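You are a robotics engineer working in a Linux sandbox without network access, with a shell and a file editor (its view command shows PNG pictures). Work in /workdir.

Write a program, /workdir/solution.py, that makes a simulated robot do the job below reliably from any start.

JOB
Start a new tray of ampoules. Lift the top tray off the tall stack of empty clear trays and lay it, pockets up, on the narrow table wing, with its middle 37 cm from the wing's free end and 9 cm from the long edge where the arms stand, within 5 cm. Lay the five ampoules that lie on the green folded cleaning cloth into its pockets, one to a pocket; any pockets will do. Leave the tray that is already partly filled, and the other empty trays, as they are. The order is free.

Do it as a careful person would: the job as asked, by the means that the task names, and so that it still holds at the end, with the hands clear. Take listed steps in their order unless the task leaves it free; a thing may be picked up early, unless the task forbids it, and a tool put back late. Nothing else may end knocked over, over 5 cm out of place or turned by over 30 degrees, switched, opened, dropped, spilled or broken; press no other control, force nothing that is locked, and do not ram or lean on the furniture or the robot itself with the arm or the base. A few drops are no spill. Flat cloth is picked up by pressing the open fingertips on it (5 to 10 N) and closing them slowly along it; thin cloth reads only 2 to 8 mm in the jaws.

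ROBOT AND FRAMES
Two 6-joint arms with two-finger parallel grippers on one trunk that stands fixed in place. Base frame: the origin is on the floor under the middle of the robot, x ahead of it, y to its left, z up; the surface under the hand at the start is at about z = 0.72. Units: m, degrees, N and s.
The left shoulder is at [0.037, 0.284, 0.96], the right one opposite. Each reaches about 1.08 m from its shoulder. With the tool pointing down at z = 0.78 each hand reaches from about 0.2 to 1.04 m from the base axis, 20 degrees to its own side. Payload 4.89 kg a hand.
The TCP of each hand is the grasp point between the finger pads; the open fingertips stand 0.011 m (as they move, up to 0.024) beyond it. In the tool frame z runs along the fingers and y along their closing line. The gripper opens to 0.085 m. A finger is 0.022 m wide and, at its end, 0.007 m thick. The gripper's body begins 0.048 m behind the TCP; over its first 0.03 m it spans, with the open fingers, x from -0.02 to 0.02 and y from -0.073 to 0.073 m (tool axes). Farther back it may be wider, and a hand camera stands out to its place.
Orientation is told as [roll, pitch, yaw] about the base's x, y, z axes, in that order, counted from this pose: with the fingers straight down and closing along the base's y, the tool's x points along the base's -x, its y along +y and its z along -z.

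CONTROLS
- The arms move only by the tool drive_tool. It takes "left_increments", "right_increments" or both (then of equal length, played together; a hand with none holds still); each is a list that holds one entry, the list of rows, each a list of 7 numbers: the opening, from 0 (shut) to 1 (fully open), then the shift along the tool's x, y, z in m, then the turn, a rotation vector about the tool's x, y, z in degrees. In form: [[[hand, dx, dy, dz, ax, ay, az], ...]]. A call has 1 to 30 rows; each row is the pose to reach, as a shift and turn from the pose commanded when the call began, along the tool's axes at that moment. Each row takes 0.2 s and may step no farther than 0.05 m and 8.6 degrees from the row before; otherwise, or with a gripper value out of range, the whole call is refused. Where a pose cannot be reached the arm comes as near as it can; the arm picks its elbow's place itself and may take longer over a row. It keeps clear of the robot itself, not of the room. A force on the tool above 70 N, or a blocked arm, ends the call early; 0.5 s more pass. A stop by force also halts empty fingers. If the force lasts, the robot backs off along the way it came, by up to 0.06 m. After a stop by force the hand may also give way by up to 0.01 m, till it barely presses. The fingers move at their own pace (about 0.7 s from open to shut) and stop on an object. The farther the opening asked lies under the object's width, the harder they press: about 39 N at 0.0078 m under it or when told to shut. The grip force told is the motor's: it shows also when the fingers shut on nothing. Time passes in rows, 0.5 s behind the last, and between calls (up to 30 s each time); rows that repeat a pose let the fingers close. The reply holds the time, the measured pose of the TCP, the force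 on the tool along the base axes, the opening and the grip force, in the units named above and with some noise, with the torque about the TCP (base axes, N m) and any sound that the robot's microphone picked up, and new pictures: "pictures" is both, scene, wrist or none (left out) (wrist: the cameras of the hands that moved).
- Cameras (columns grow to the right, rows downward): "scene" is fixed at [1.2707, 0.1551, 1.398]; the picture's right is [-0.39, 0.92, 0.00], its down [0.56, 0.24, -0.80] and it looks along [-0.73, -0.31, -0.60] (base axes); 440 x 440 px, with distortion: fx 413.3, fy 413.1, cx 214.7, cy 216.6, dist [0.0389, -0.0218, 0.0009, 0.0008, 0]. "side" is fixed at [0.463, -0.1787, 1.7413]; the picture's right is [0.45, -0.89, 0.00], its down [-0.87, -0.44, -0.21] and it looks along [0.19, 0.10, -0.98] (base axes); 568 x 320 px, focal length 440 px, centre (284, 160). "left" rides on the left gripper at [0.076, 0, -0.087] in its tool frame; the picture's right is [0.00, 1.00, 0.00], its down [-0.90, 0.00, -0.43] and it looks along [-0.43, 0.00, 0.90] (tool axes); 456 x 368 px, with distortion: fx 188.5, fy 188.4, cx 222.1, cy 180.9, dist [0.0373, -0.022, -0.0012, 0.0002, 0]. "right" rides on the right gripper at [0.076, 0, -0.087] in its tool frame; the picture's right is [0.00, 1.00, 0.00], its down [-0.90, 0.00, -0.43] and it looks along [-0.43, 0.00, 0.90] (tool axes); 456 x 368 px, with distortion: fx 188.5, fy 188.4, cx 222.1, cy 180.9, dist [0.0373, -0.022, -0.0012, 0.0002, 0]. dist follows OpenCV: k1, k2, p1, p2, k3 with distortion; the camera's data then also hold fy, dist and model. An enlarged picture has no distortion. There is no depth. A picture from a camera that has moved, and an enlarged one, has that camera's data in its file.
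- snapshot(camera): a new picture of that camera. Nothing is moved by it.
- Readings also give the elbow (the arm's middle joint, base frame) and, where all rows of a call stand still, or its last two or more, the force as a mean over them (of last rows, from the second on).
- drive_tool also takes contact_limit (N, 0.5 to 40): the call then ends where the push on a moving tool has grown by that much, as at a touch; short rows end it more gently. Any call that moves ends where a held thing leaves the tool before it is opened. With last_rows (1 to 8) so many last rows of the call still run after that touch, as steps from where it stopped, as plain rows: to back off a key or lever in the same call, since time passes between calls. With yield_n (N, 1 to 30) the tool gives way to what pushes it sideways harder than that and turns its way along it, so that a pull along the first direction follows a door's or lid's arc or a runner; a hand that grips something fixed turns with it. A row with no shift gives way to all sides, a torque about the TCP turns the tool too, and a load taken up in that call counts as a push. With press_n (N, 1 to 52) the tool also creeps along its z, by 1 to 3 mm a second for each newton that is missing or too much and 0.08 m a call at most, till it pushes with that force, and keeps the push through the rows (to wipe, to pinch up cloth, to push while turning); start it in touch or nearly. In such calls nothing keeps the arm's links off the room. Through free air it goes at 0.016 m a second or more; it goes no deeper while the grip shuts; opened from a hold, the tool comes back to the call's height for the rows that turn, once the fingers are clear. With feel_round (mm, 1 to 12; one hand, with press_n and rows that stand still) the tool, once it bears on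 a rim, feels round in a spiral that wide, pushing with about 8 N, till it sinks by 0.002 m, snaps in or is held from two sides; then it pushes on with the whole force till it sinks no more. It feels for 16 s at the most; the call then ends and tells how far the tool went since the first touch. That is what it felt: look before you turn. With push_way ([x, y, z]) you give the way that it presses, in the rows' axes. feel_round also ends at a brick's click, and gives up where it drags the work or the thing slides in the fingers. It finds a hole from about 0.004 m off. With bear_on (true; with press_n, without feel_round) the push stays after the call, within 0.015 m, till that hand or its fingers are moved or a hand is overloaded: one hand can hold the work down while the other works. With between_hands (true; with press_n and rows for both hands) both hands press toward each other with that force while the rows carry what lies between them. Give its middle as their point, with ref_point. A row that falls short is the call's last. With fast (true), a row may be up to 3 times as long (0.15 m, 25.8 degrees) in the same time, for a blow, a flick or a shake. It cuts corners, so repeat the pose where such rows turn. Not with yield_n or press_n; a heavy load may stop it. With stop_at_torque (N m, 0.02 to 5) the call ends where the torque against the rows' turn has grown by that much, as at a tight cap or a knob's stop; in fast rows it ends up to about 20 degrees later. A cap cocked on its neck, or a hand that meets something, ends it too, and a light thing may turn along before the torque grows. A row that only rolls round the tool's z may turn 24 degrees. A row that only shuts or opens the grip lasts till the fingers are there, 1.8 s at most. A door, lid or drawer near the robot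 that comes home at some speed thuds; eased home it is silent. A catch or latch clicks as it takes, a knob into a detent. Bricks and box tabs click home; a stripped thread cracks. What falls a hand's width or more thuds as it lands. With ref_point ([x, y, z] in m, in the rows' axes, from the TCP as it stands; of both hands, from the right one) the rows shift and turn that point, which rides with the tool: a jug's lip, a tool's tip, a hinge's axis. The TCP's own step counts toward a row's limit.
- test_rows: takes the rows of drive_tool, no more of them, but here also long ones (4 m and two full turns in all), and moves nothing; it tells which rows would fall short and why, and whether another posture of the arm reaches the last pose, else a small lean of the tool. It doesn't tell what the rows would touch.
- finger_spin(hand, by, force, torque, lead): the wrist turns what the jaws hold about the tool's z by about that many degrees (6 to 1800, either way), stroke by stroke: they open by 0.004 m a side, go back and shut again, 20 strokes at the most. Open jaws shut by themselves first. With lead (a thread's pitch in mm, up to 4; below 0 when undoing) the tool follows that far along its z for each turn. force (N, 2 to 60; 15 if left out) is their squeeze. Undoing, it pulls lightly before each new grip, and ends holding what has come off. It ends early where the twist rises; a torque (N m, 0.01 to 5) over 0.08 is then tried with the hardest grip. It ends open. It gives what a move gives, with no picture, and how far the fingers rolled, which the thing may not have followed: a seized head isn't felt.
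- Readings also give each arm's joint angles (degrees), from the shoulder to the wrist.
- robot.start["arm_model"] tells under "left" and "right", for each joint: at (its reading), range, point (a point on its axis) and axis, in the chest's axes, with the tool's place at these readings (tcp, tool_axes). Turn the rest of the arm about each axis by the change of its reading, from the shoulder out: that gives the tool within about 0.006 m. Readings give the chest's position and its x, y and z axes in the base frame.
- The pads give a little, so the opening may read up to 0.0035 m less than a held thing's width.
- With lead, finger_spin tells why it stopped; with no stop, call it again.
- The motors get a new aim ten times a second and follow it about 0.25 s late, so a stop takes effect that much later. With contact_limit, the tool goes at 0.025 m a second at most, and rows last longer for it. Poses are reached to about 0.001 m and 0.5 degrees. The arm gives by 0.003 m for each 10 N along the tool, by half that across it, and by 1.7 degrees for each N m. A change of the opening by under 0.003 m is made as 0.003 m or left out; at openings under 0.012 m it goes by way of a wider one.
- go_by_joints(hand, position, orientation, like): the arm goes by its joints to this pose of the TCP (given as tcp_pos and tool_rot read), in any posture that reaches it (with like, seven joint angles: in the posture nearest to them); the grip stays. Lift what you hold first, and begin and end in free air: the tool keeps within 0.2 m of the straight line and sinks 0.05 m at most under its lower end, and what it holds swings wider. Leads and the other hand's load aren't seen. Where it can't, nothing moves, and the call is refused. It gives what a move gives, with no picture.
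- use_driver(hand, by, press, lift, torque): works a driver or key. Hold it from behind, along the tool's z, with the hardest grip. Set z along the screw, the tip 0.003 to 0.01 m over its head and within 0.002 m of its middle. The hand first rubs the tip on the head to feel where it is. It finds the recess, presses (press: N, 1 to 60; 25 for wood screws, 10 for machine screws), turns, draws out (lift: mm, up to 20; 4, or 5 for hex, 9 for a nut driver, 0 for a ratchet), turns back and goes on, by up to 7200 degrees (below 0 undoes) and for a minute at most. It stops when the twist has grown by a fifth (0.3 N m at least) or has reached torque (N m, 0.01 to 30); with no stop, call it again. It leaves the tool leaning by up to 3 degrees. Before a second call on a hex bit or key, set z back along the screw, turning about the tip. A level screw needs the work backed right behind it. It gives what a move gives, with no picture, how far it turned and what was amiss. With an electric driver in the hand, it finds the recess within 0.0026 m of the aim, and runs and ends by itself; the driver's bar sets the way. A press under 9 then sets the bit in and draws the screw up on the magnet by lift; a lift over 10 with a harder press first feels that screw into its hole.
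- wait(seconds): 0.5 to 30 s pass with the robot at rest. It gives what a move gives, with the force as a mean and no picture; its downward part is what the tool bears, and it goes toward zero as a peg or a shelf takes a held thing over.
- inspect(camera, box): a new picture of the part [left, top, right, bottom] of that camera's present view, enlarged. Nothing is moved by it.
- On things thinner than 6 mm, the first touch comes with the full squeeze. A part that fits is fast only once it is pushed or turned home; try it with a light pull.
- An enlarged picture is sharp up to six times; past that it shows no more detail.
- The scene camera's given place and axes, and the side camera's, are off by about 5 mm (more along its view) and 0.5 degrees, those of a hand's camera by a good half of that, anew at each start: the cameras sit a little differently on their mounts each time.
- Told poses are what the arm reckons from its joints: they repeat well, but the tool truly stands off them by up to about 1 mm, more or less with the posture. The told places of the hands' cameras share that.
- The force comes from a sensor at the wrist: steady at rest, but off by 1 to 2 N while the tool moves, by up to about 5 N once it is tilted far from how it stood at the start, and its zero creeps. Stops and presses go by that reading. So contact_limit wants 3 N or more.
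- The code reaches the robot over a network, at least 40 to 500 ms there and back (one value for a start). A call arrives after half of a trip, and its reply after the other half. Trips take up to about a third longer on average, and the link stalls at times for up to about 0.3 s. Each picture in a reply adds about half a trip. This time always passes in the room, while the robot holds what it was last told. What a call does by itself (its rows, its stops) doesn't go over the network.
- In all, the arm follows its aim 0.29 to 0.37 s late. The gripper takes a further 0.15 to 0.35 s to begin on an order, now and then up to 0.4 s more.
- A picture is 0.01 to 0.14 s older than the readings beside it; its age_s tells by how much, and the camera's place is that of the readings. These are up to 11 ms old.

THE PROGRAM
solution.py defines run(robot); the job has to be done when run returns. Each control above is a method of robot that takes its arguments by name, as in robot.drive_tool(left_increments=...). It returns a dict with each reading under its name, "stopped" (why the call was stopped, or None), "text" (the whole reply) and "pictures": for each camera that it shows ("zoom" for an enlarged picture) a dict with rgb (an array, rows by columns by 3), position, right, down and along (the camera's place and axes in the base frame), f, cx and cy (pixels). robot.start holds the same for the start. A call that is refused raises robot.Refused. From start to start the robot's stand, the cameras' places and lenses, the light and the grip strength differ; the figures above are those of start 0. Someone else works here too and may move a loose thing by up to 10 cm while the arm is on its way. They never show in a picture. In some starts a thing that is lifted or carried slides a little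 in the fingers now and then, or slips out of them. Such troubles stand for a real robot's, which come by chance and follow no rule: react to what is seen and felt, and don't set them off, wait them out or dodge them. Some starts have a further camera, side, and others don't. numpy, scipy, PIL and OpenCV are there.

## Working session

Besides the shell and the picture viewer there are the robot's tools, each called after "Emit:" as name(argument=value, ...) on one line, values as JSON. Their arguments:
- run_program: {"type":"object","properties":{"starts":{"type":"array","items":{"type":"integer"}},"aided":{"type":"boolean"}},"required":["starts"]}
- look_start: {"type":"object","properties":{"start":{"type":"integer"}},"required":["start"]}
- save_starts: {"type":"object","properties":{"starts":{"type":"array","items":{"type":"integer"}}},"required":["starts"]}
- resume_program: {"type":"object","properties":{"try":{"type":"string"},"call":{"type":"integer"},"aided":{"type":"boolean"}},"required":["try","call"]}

Start 0 reads:
time_s: 0.0
left_tcp_pos: [0.5985, 0.1934, 1.0095]
left_tool_rot: [0.0, 0.0, 0.0]
left_contact_force: [0.0, 0.0, 0.0]
left_ft_torque: [0.0, 0.0, 0.0]
left_width: 0.0852
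left_gripper_force: 0.1
left_joint angles: [9.5, 13.1, 0.0, 95.1, 108.2, 90.0, 9.5]
left_elbow: [0.1541, 0.397, 1.3738]
right_tcp_pos: [0.5724, -0.2209, 0.9532]
right_tool_rot: [0.0, 0.0, 0.0]
right_contact_force: [0.0, 0.0, 0.0]
right_ft_torque: [0.0, 0.0, 0.0]
right_width: 0.0852
right_gripper_force: 0.1
right_joint angles: [7.2, 11.6, 0.0, 105.9, 117.5, 90.0, 7.2]
right_elbow: [0.144, -0.402, 1.3759]
chest position: [-0.0, 0.0001, 0.9601]
chest axes: [[1.0, -0.0002, 0.0], [0.0002, 1.0, 0.0], [0.0, 0.0, 1.0]]
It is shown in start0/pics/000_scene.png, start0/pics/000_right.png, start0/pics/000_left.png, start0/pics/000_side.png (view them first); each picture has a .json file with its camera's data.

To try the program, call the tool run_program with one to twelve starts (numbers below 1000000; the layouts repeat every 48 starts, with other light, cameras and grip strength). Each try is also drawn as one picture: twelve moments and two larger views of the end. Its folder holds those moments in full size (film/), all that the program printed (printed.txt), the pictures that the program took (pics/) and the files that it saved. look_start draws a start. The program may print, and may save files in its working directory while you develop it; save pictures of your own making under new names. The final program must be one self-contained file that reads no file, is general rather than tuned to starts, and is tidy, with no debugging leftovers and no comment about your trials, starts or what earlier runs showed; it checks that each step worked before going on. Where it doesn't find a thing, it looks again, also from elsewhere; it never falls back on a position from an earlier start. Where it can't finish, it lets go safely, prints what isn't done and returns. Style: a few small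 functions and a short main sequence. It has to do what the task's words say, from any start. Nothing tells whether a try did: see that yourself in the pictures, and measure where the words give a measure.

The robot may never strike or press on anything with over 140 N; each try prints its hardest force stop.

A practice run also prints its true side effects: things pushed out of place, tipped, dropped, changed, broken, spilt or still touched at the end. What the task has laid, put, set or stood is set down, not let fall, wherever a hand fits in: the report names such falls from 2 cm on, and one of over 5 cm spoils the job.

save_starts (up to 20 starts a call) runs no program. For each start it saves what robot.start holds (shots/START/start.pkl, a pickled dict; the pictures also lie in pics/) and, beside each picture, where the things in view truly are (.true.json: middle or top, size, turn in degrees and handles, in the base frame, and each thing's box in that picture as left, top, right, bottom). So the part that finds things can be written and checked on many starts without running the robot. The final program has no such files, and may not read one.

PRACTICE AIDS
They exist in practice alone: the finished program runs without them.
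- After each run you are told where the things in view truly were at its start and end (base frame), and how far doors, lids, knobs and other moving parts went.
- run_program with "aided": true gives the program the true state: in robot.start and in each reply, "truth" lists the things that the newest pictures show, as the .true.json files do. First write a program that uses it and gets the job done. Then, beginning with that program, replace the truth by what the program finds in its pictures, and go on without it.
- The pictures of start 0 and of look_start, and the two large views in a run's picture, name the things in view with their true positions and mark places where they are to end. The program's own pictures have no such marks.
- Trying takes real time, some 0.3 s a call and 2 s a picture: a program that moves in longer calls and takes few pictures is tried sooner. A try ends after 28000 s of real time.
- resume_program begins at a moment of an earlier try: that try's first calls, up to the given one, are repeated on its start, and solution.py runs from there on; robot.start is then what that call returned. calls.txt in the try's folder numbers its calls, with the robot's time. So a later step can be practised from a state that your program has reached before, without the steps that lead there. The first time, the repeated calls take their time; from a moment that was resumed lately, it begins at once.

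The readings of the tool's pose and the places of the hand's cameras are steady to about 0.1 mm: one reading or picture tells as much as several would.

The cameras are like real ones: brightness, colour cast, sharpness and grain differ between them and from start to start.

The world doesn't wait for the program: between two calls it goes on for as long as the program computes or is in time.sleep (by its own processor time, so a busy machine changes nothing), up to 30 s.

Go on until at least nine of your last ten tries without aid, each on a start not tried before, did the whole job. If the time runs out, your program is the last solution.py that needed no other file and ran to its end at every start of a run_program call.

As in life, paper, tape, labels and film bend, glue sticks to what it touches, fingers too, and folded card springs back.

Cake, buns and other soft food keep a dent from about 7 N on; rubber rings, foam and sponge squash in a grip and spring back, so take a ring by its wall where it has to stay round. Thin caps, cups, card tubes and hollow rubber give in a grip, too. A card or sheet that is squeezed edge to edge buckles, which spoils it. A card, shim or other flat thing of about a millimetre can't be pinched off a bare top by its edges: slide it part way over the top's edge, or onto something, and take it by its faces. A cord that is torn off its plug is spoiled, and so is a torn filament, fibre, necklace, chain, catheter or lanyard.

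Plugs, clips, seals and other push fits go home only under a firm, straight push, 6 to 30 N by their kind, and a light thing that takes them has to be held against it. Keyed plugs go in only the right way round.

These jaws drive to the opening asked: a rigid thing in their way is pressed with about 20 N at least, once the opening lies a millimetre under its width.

```bash
cd /workdir; ls -laR . | head -60; cat start0/pics/*.json; nproc; free -g; python3 -c "import sys, cv2, numpy, scipy; print(sys.version, cv2.__version__, numpy.__version__, scipy.__version__)"; pip list 2>/dev/null
```

```text
.:
total 16
drwxr-xr-x  4 agent agent 4096 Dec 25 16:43 .
drwxr-xr-x 22 root  root  4096 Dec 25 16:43 ..
drwxr-xr-x  2 agent agent 4096 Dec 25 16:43 pics
drwxr-xr-x  3 agent agent 4096 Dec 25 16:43 start0

./pics:
total 8
drwxr-xr-x 2 agent agent 4096 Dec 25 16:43 .
drwxr-xr-x 4 agent agent 4096 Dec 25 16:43 ..

./start0:
total 12
drwxr-xr-x 3 agent agent 4096 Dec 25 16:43 .
drwxr-xr-x 4 agent agent 4096 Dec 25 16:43 ..
drwxr-xr-x 2 agent agent 4096 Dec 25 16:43 pics

./start0/pics:
total 1116
drwxr-xr-x 2 agent agent   4096 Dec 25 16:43 .
drwxr-xr-x 3 agent agent   4096 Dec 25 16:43 ..
-rw-r--r-- 1 agent agent    275 Jan  1  1970 000_left.json
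-rw-r--r-- 1 agent agent 254310 Jan  1  1970 000_left.png
-rw-r--r-- 1 agent agent    275 Jan  1  1970 000_right.json
-rw-r--r-- 1 agent agent 274226 Jan  1  1970 000_right.png
-rw-r--r-- 1 agent agent    275 Jan  1  1970 000_scene.json
-rw-r--r-- 1 agent agent 294364 Jan  1  1970 000_scene.png
-rw-r--r-- 1 agent agent    198 Jan  1  1970 000_side.json
-rw-r--r-- 1 agent agent 289163 Jan  1  1970 000_side.png
{"position": [0.5225, 0.1932, 1.0959], "right": [0.0012, 1.0, -0.0015], "down": [0.9029, -0.0005, 0.4298], "along": [0.4298, -0.0019, -0.9029], "f": 188.5, "cx": 222.1, "cy": 180.9, "fy": 188.4, "dist": [0.0373, -0.022, -0.0012, 0.0002, 0], "model": "radial", "age_s": 0.041}{"position": [0.496, -0.2213, 1.0402], "right": [0.0012, 1.0, -0.0018], "down": [0.9029, -0.0004, 0.4298], "along": [0.4298, -0.0021, -0.9029], "f": 188.5, "cx": 222.1, "cy": 180.9, "fy": 188.4, "dist": [0.0373, -0.022, -0.0012, 0.0002, 0], "model": "radial", "age_s": 0.035}{"position": [1.2707, 0.1551, 1.398], "right": [-0.3947, 0.9188, 0.0], "down": [0.5553, 0.2385, -0.7968], "along": [-0.7321, -0.3144, -0.6043], "f": 413.3, "cx": 214.7, "cy": 216.6, "fy": 413.1, "dist": [0.0389, -0.0218, 0.0009, 0.0008, 0], "model": "radial", "age_s": 0.042}{"position": [0.463, -0.1787, 1.7413], "right": [0.4524, -0.8918, 0.0], "down": [-0.8711, -0.4419, -0.2143], "along": [0.1911, 0.0969, -0.9768], "f": 439.6, "cx": 284.0, "cy": 160.0, "age_s": 0.047}2
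               total        used        free      shared  buff/cache   available
Mem:               3           0           3           0           0           3
Swap:              0           0           0
3.13.15 (main, Aug  5 2026, 12:25:43) [GCC 15.3.0] 4.12.0 2.3.5 1.16.1
```

View /workdir/start0/pics/000_scene.png

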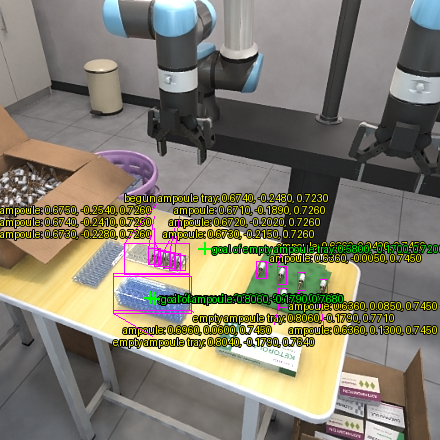

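View /workdir/start0/pics/000_side.png

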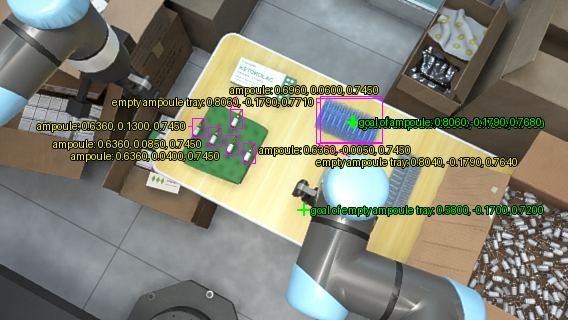

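View /workdir/start0/pics/000_left.png

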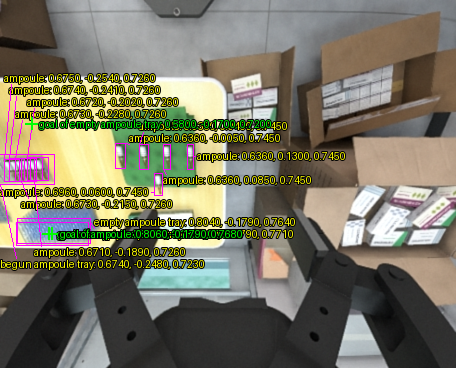

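View /workdir/start0/pics/000_right.png

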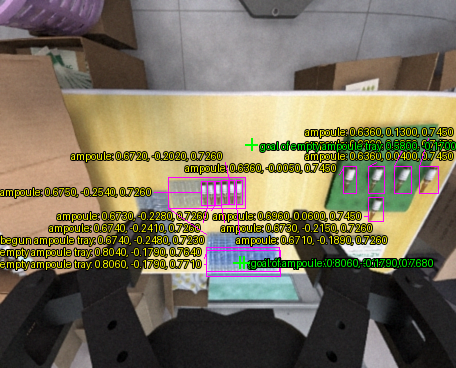

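Emit:
save_starts(starts=[0,1,2,3,4,5,6,7,8,9,10,11,12,13,14,15,16,17,18,19])

```text
shots/0: start.pkl, pics/000_scene.true.json, pics/000_right.true.json, pics/000_left.true.json, pics/000_side.true.json
shots/1: start.pkl, pics/000_scene.true.json, pics/000_right.true.json, pics/000_left.true.json, pics/000_side.true.json
shots/2: start.pkl, pics/000_scene.true.json, pics/000_right.true.json, pics/000_left.true.json, pics/000_side.true.json
shots/3: start.pkl, pics/000_scene.true.json, pics/000_right.true.json, pics/000_left.true.json, pics/000_side.true.json
shots/4: start.pkl, pics/000_scene.true.json, pics/000_right.true.json, pics/000_left.true.json, pics/000_side.true.json
shots/5: start.pkl, pics/000_scene.true.json, pics/000_right.true.json, pics/000_left.true.json, pics/000_side.true.json
shots/6: start.pkl, pics/000_scene.true.json, pics/000_right.true.json, pics/000_left.true.json, pics/000_side.true.json
shots/7: start.pkl, pics/000_scene.true.json, pics/000_right.true.json, pics/000_left.true.json, pics/000_side.true.json
shots/8: start.pkl, pics/000_scene.true.json, pics/000_right.true.json, pics/000_left.true.json, pics/000_side.true.json
shots/9: start.pkl, pics/000_scene.true.json, pics/000_right.true.json, pics/000_left.true.json, pics/000_side.true.json
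shots/10: start.pkl, pics/000_scene.true.json, pics/000_right.true.json, pics/000_left.true.json, pics/000_side.true.json
shots/11: start.pkl, pics/000_scene.true.json, pics/000_right.true.json, pics/000_left.true.json, pics/000_side.true.json
shots/12: start.pkl, pics/000_scene.true.json, pics/000_right.true.json, pics/000_left.true.json, pics/000_side.true.json
shots/13: start.pkl, pics/000_scene.true.json, pics/000_right.true.json, pics/000_left.true.json, pics/000_side.true.json
shots/14: start.pkl, pics/000_scene.true.json, pics/000_right.true.json, pics/000_left.true.json, pics/000_side.true.json
shots/15: start.pkl, pics/000_scene.true.json, pics/000_right.true.json, pics/000_left.true.json, pics/000_side.true.json
shots/16: start.pkl, pics/000_scene.true.json, pics/000_right.true.json, pics/000_left.true.json, pics/000_side.true.json
shots/17: start.pkl, pics/000_scene.true.json, pics/000_right.true.json, pics/000_left.true.json, pics/000_side.true.json
shots/18: start.pkl, pics/000_scene.true.json, pics/000_right.true.json, pics/000_left.true.json, pics/000_side.true.json
shots/19: start.pkl, pics/000_scene.true.json, pics/000_right.true.json, pics/000_left.true.json, pics/000_side.true.json
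```

Emit:
save_starts(starts=[20,21,22,23,24,25,26,27,28,29,30,31,32,33,34,35,36,37,38,39])

```text
shots/20: start.pkl, pics/000_scene.true.json, pics/000_right.true.json, pics/000_left.true.json, pics/000_side.true.json
shots/21: start.pkl, pics/000_scene.true.json, pics/000_right.true.json, pics/000_left.true.json, pics/000_side.true.json
shots/22: start.pkl, pics/000_scene.true.json, pics/000_right.true.json, pics/000_left.true.json, pics/000_side.true.json
shots/23: start.pkl, pics/000_scene.true.json, pics/000_right.true.json, pics/000_left.true.json, pics/000_side.true.json
shots/24: start.pkl, pics/000_scene.true.json, pics/000_right.true.json, pics/000_left.true.json, pics/000_side.true.json
shots/25: start.pkl, pics/000_scene.true.json, pics/000_right.true.json, pics/000_left.true.json, pics/000_side.true.json
shots/26: start.pkl, pics/000_scene.true.json, pics/000_right.true.json, pics/000_left.true.json, pics/000_side.true.json
shots/27: start.pkl, pics/000_scene.true.json, pics/000_right.true.json, pics/000_left.true.json, pics/000_side.true.json
shots/28: start.pkl, pics/000_scene.true.json, pics/000_right.true.json, pics/000_left.true.json, pics/000_side.true.json
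shots/29: start.pkl, pics/000_scene.true.json, pics/000_right.true.json, pics/000_left.true.json, pics/000_side.true.json
shots/30: start.pkl, pics/000_scene.true.json, pics/000_right.true.json, pics/000_left.true.json, pics/000_side.true.json
shots/31: start.pkl, pics/000_scene.true.json, pics/000_right.true.json, pics/000_left.true.json, pics/000_side.true.json
shots/32: start.pkl, pics/000_scene.true.json, pics/000_right.true.json, pics/000_left.true.json, pics/000_side.true.json
shots/33: start.pkl, pics/000_scene.true.json, pics/000_right.true.json, pics/000_left.true.json, pics/000_side.true.json
shots/34: start.pkl, pics/000_scene.true.json, pics/000_right.true.json, pics/000_left.true.json, pics/000_side.true.json
shots/35: start.pkl, pics/000_scene.true.json, pics/000_right.true.json, pics/000_left.true.json, pics/000_side.true.json
shots/36: start.pkl, pics/000_scene.true.json, pics/000_right.true.json, pics/000_left.true.json, pics/000_side.true.json
shots/37: start.pkl, pics/000_scene.true.json, pics/000_right.true.json, pics/000_left.true.json, pics/000_side.true.json
shots/38: start.pkl, pics/000_scene.true.json, pics/000_right.true.json, pics/000_left.true.json, pics/000_side.true.json
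shots/39: start.pkl, pics/000_scene.true.json, pics/000_right.true.json, pics/000_left.true.json, pics/000_side.true.json
```

```bash
cd /workdir; ls shots/0 shots/0/pics; cat shots/0/pics/000_scene.true.json; echo; python3 -c "
import pickle
d=pickle.load(open('shots/0/start.pkl','rb'))
for k,v in d.items():
    if k!='pictures': print(k, v)
for k,v in d['pictures'].items(): print(k,{a:(b if a!='rgb' else b.shape) for a,b in v.items()})
"
```

```text
shots/0:
pics
start.pkl

shots/0/pics:
000_left.json
000_left.png
000_left.true.json
000_right.json
000_right.png
000_right.true.json
000_scene.json
000_scene.png
000_scene.true.json
000_side.json
000_side.png
000_side.true.json
{"time_s": 0.0, "things": [{"name": "empty ampoule tray", "centre": [0.806, -0.179, 0.771], "size": [0.142, 0.06, 0.007], "yaw": -88.0, "tilt": 4, "foot_top_z": [0.765, 0.776], "box": [113, 273, 189, 310]}, {"name": "narrow table wing", "top": [0.69, -0.13, 0.72], "size": [0.6, 0.34], "yaw": -90.0}, {"name": "ampoule", "centre": [0.636, -0.005, 0.745], "size": [0.01, 0.05, 0.011], "yaw": -90.0, "tilt": 0, "foot_top_z": [0.74, 0.751], "box": [256, 261, 266, 278]}, {"name": "empty ampoule tray", "top": [0.806, -0.179, 0.768], "size": [0.128, 0.052], "yaw": -88.0}, {"name": "ampoule", "centre": [0.636, 0.04, 0.745], "size": [0.01, 0.05, 0.011], "yaw": -90.0, "tilt": 0, "foot_top_z": [0.74, 0.751], "box": [277, 266, 286, 284]}, {"name": "ampoule", "centre": [0.636, 0.085, 0.745], "size": [0.01, 0.05, 0.011], "yaw": -90.0, "tilt": 0, "foot_top_z": [0.74, 0.751], "box": [297, 272, 305, 290]}, {"name": "ampoule", "centre": [0.636, 0.13, 0.745], "size": [0.01, 0.05, 0.011], "yaw": -90.0, "tilt": 0, "foot_top_z": [0.74, 0.751], "box": [319, 279, 327, 297]}, {"name": "ampoule", "centre": [0.696, 0.06, 0.745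], "size": [0.01, 0.05, 0.011], "yaw": -90.0, "tilt": 0, "foot_top_z": [0.74, 0.751], "box": [278, 288, 287, 307]}, {"name": "ampoule", "centre": [0.673, -0.215, 0.726], "size": [0.01, 0.05, 0.011], "yaw": -87.0, "tilt": 9, "foot_top_z": [0.72, 0.732], "box": [163, 252, 175, 268]}, {"name": "ampoule", "centre": [0.673, -0.228, 0.726], "size": [0.01, 0.05, 0.011], "yaw": -87.0, "tilt": 42, "foot_top_z": [0.719, 0.734], "box": [158, 251, 170, 266]}, {"name": "ampoule", "centre": [0.672, -0.202, 0.726], "size": [0.01, 0.05, 0.011], "yaw": -87.0, "tilt": 31, "foot_top_z": [0.719, 0.734], "box": [169, 253, 180, 270]}, {"name": "ampoule", "centre": [0.674, -0.241, 0.726], "size": [0.01, 0.05, 0.011], "yaw": -87.0, "tilt": 14, "foot_top_z": [0.72, 0.733], "box": [154, 250, 165, 266]}, {"name": "ampoule", "centre": [0.671, -0.189, 0.726], "size": [0.01, 0.05, 0.011], "yaw": -87.0, "tilt": 4, "foot_top_z": [0.721, 0.732], "box": [174, 255, 185, 270]}, {"name": "ampoule", "centre": [0.675, -0.254, 0.726], "size": [0.01, 0.05, 0.011], "yaw": -87.0, "tilt": 0, "foot_top_z": [0.721, 0.732], "box": [148, 248, 160, 264]}, {"name": "begun ampoule tray", "centre": [0.674, -0.248, 0.723], "size": [0.142, 0.06, 0.007], "yaw": -87.0, "tilt": 0, "foot_top_z": [0.72, 0.727], "box": [124, 243, 189, 274]}, {"name": "empty ampoule tray", "centre": [0.804, -0.179, 0.764], "size": [0.142, 0.06, 0.007], "yaw": -88.0, "tilt": 3, "foot_top_z": [0.759, 0.769], "box": [113, 276, 191, 313]}]}
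stopped None
text time_s: 0.0
left_tcp_pos: [0.5985, 0.1934, 1.0095]
left_tool_rot: [0.0, 0.0, 0.0]
left_contact_force: [0.0, 0.0, 0.0]
left_ft_torque: [0.0, 0.0, 0.0]
left_width: 0.0852
left_gripper_force: 0.1
left_joint angles: [9.5, 13.1, 0.0, 95.1, 108.2, 90.0, 9.5]
left_elbow: [0.1541, 0.397, 1.3738]
right_tcp_pos: [0.5724, -0.2209, 0.9532]
right_tool_rot: [0.0, 0.0, 0.0]
right_contact_force: [0.0, 0.0, 0.0]
right_ft_torque: [0.0, 0.0, 0.0]
right_width: 0.0852
right_gripper_force: 0.1
right_joint angles: [7.2, 11.6, 0.0, 105.9, 117.5, 90.0, 7.2]
right_elbow: [0.144, -0.402, 1.3759]
chest position: [-0.0, 0.0001, 0.9601]
chest axes: [[1.0, -0.0002, 0.0], [0.0002, 1.0, 0.0], [0.0, 0.0, 1.0]]
time_s 0.0
left_tcp_pos [0.5985, 0.1934, 1.0095]
left_tool_rot [0.0, 0.0, 0.0]
left_contact_force [0.0, 0.0, 0.0]
left_ft_torque [0.0, 0.0, 0.0]
left_width 0.0852
left_gripper_force 0.1
left_joint angles [9.5, 13.1, 0.0, 95.1, 108.2, 90.0, 9.5]
left_elbow [0.1541, 0.397, 1.3738]
right_tcp_pos [0.5724, -0.2209, 0.9532]
right_tool_rot [0.0, 0.0, 0.0]
right_contact_force [0.0, 0.0, 0.0]
right_ft_torque [0.0, 0.0, 0.0]
right_width 0.0852
right_gripper_force 0.1
right_joint angles [7.2, 11.6, 0.0, 105.9, 117.5, 90.0, 7.2]
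right_elbow [0.144, -0.402, 1.3759]
chest position [-0.0, 0.0001, 0.9601]
chest axes [[1.0, -0.0002, 0.0], [0.0002, 1.0, 0.0], [0.0, 0.0, 1.0]]
arm_model {'left': {'at': [9.54, 13.09, 0.0, 95.13, 108.22, 90.0, 9.53], 'range': [[-170.0, 170.0], [-95.0, 112.0], [0.0, 0.0], [2.0, 164.0], [-66.0, 273.0], [-170.0, 170.0], [-175.0, 175.0]], 'point': [[0.06, 0.42, 0.0], [0.0371, 0.2839, 0.0], [0.0371, 0.2839, 0.0], [0.1538, 0.3971, 0.414], [0.521, 0.3354, 0.2914], [0.4999, 0.2102, 0.2914], [0.5986, 0.1936, 0.1914]], 'axis': [[0.0, 0.0, -1.0], [0.1657, 0.9862, 0.0], [0.0, 0.0, 0.0], [0.1657, 0.9862, 0.0], [-0.1657, -0.9862, 0.0], [0.9862, -0.1657, 0.0], [0.0, 0.0, 1.0]], 'slides': [False, False, False, False, False, False, False], 'tcp': [0.5986, 0.1936, 0.0494], 'tool_axes': [[-1.0, 0.0001, 0.0], [0.0001, 1.0, 0.0], [0.0, 0.0, -1.0]]}, 'right': {'at': [7.16, 11.64, 0.0, 105.86, 117.49, 90.01, 7.17], 'range': [[-170.0, 170.0], [-95.0, 112.0], [0.0, 0.0], [2.0, 164.0], [-66.0, 273.0], [-170.0, 170.0], [-175.0, 175.0]], 'point': [[0.06, -0.42, 0.0], [0.0428, -0.2831, 0.0], [0.0428, -0.2831, 0.0], [0.1442, -0.4024, 0.4163], [0.4892, -0.359, 0.2353], [0.4734, -0.233, 0.2353], [0.5726, -0.2206, 0.1352]], 'axis': [[0.0, 0.0, 1.0], [-0.1246, 0.9922, 0.0], [0.0, 0.0, 0.0], [-0.1246, 0.9922, 0.0], [0.1246, -0.9922, 0.0], [-0.9922, -0.1246, 0.0001], [-0.0001, -0.0002, -1.0]], 'slides': [False, False, False, False, False, False, False], 'tcp': [0.5726, -0.2206, -0.0068], 'tool_axes': [[-1.0, 0.0002, 0.0001], [0.0002, 1.0, -0.0002], [-0.0001, -0.0002, -1.0]]}}
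scene {'position': array([1.2707, 0.1551, 1.398 ]), 'right': array([-0.3947,  0.9188,  0.    ]), 'down': array([ 0.5553,  0.2385, -0.7968]), 'along': array([-0.7321, -0.3144, -0.6043]), 'f': 413.3, 'cx': 214.7, 'cy': 216.6, 'fy': 413.1, 'dist': array([ 0.0389, -0.0218,  0.0009,  0.0008,  0.    ]), 'model': 'radial', 'age_s': 0.042, 'rgb': (440, 440, 3)}
right {'position': array([ 0.496 , -0.2213,  1.0402]), 'right': array([ 0.0012,  1.    , -0.0018]), 'down': array([ 9.029e-01, -4.000e-04,  4.298e-01]), 'along': array([ 0.4298, -0.0021, -0.9029]), 'f': 188.5, 'cx': 222.1, 'cy': 180.9, 'fy': 188.4, 'dist': array([ 0.0373, -0.022 , -0.0012,  0.0002,  0.    ]), 'model': 'radial', 'age_s': 0.035, 'rgb': (368, 456, 3)}
left {'position': array([0.5225, 0.1932, 1.0959]), 'right': array([ 0.0012,  1.    , -0.0015]), 'down': array([ 9.029e-01, -5.000e-04,  4.298e-01]), 'along': array([ 0.4298, -0.0019, -0.9029]), 'f': 188.5, 'cx': 222.1, 'cy': 180.9, 'fy': 188.4, 'dist': array([ 0.0373, -0.022 , -0.0012,  0.0002,  0.    ]), 'model': 'radial', 'age_s': 0.041, 'rgb': (368, 456, 3)}
side {'position': array([ 0.463 , -0.1787,  1.7413]), 'right': array([ 0.4524, -0.8918,  0.    ]), 'down': array([-0.8711, -0.4419, -0.2143]), 'along': array([ 0.1911,  0.0969, -0.9768]), 'f': 439.6, 'cx': 284.0, 'cy': 160.0, 'age_s': 0.047, 'rgb': (320, 568, 3)}
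```

Emit:
save_starts(starts=[40,41,42,43,44,45,46,47,48,49,50,51,52,53,54,55,56,57,58,59])

```text
shots/40: start.pkl, pics/000_scene.true.json, pics/000_right.true.json, pics/000_left.true.json, pics/000_side.true.json
shots/41: start.pkl, pics/000_scene.true.json, pics/000_right.true.json, pics/000_left.true.json, pics/000_side.true.json
shots/42: start.pkl, pics/000_scene.true.json, pics/000_right.true.json, pics/000_left.true.json, pics/000_side.true.json
shots/43: start.pkl, pics/000_scene.true.json, pics/000_right.true.json, pics/000_left.true.json, pics/000_side.true.json
shots/44: start.pkl, pics/000_scene.true.json, pics/000_right.true.json, pics/000_left.true.json, pics/000_side.true.json
shots/45: start.pkl, pics/000_scene.true.json, pics/000_right.true.json, pics/000_left.true.json, pics/000_side.true.json
shots/46: start.pkl, pics/000_scene.true.json, pics/000_right.true.json, pics/000_left.true.json, pics/000_side.true.json
shots/47: start.pkl, pics/000_scene.true.json, pics/000_right.true.json, pics/000_left.true.json, pics/000_side.true.json
shots/48: start.pkl, pics/000_scene.true.json, pics/000_right.true.json, pics/000_left.true.json, pics/000_side.true.json
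shots/49: start.pkl, pics/000_scene.true.json, pics/000_right.true.json, pics/000_left.true.json, pics/000_side.true.json
shots/50: start.pkl, pics/000_scene.true.json, pics/000_right.true.json, pics/000_left.true.json, pics/000_side.true.json
shots/51: start.pkl, pics/000_scene.true.json, pics/000_right.true.json, pics/000_left.true.json, pics/000_side.true.json
shots/52: start.pkl, pics/000_scene.true.json, pics/000_right.true.json, pics/000_left.true.json, pics/000_side.true.json
shots/53: start.pkl, pics/000_scene.true.json, pics/000_right.true.json, pics/000_left.true.json, pics/000_side.true.json
shots/54: start.pkl, pics/000_scene.true.json, pics/000_right.true.json, pics/000_left.true.json, pics/000_side.true.json
shots/55: start.pkl, pics/000_scene.true.json, pics/000_right.true.json, pics/000_left.true.json, pics/000_side.true.json
shots/56: start.pkl, pics/000_scene.true.json, pics/000_right.true.json, pics/000_left.true.json, pics/000_side.true.json
shots/57: start.pkl, pics/000_scene.true.json, pics/000_right.true.json, pics/000_left.true.json, pics/000_side.true.json
shots/58: start.pkl, pics/000_scene.true.json, pics/000_right.true.json, pics/000_left.true.json, pics/000_side.true.json
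shots/59: start.pkl, pics/000_scene.true.json, pics/000_right.true.json, pics/000_left.true.json, pics/000_side.true.json
```

```bash
cd /workdir; mkdir -p dev view; cat > dev/up.py <<'E'
import sys, cv2
def up(src, dst, k=3, box=None):
    im=cv2.imread(src)
    if box: im=im[box[1]:box[3],box[0]:box[2]]
    cv2.imwrite(dst, cv2.resize(im,None,fx=k,fy=k,interpolation=cv2.INTER_CUBIC))
if __name__=='__main__':
    a=sys.argv
    up(a[1],a[2],float(a[3]),[int(x) for x in a[4:8]] if len(a)>4 else None)
E
for c in scene right left side; do python3 dev/up.py shots/0/pics/000_$c.png view/s0_$c.png 2.5; done
```

```text
(no output)
```

View /workdir/view/s0_scene.png

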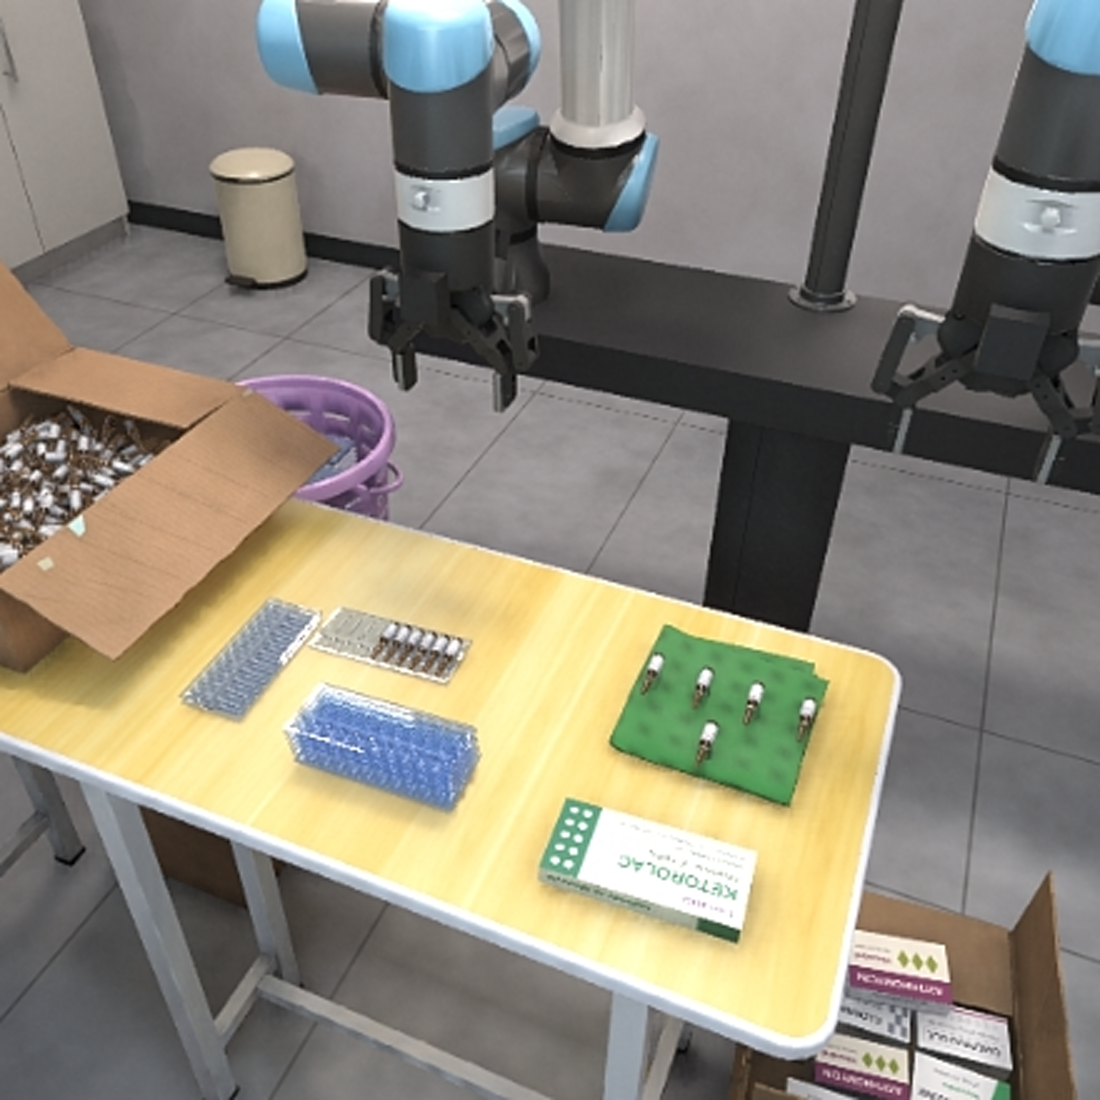

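View /workdir/view/s0_right.png

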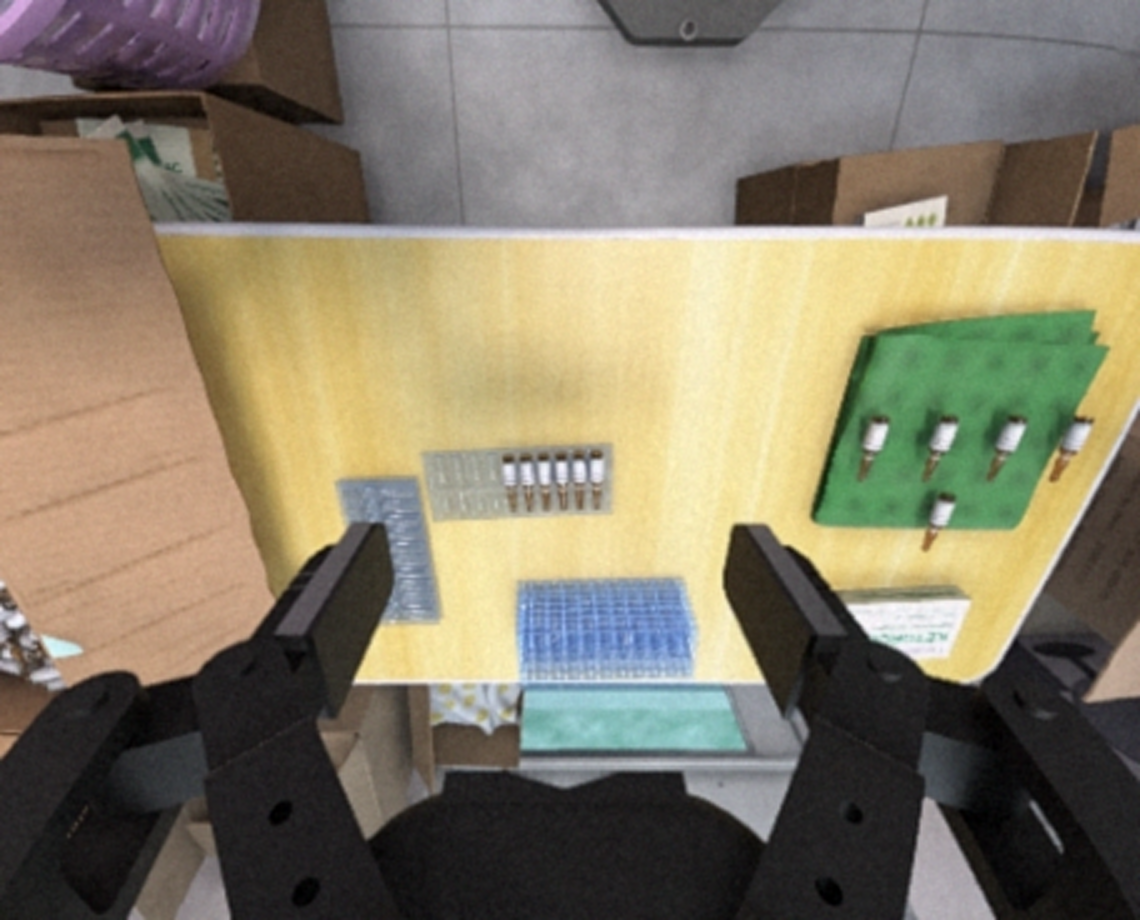

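```bash
cd /workdir; cat > dev/mont.py <<'E'
import sys, cv2, numpy as np
def mont(files, dst, cols=4, k=1, labels=None):
    ims=[]
    for i,f in enumerate(files):
        im=cv2.imread(f) if isinstance(f,str) else f
        if im is None: continue
        im=cv2.resize(im,None,fx=k,fy=k,interpolation=cv2.INTER_CUBIC if k>1 else cv2.INTER_AREA)
        if labels: cv2.putText(im,str(labels[i]),(4,18),0,0.6,(0,0,255),2)
        ims.append(im)
    h=max(i.shape[0] for i in ims); w=max(i.shape[1] for i in ims)
    rows=(len(ims)+cols-1)//cols
    M=np.zeros((rows*h,cols*w,3),np.uint8)
    for i,im in enumerate(ims):
        M[i//cols*h:i//cols*h+im.shape[0], i%cols*w:i%cols*w+im.shape[1]]=im
    cv2.imwrite(dst,M)
E
python3 -c "
import sys; sys.path.insert(0,'dev')
from mont import *
r=range(1,13)
mont([f'shots/{i}/pics/000_scene.png' for i in r],'view/m1.png',4,1,list(r))
mont([f'shots/{i}/pics/000_right.png' for i in r],'view/m2.png',4,1,list(r))
"
python3 - <<'E'
import json,glob,pickle,numpy as np
for s in range(60):
    d=pickle.load(open(f'shots/{s}/start.pkl','rb'))
    T={}
    for f in glob.glob(f'shots/{s}/pics/*.true.json'):
        for t in json.load(open(f))['things']:
            T[(t['name'],tuple(t.get('centre',t.get('top'))))]=t
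    T=list(T.values())
    w=[t for t in T if 'wing' in t['name']]
    e=sorted([t for t in T if t['name']=='empty ampoule tray' and 'centre' in t],key=lambda t:-t['centre'][2])
    b=[t for t in T if 'begun' in t['name']]
    a=[t for t in T if t['name']=='ampoule' and t['centre'][2]>b[0]['centre'][2]+0.012]
    print(s,'side' in d['pictures'], 'wing',[(t['top'],t['yaw']) for t in w],'top',[(t['centre'],t['yaw'],t['tilt']) for t in e[:1]],len(e),'begun',[(t['centre'],t['yaw']) for t in b], len(a), set(t['name'] for t in T)-{'ampoule','narrow table wing','empty ampoule tray','begun ampoule tray'})
E
```

```text
0 True wing [([0.69, -0.13, 0.72], -90.0)] top [([0.806, -0.179, 0.771], -88.0, 4)] 2 begun [([0.674, -0.248, 0.723], -87.0)] 5 set()
1 True wing [([0.79, -0.03, 0.72], -90.0)] top [([0.906, -0.079, 0.771], -88.0, 4)] 1 begun [([0.774, -0.148, 0.723], -87.0)] 5 {'long carton flap'}
2 True wing [([0.69, -0.03, 0.72], -90.0)] top [([0.806, -0.079, 0.771], -88.0, 4)] 3 begun [([0.674, -0.148, 0.723], -87.0)] 5 {'long carton flap', 'folded cleaning cloth'}
3 True wing [([0.79, -0.08, 0.72], -90.0)] top [([0.906, -0.129, 0.771], -88.0, 4)] 1 begun [([0.774, -0.198, 0.723], -87.0)] 5 {'long carton flap', 'folded cleaning cloth'}Traceback (most recent call last):
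  File "<stdin>", line 12, in <module>
IndexError: list index out of range
```

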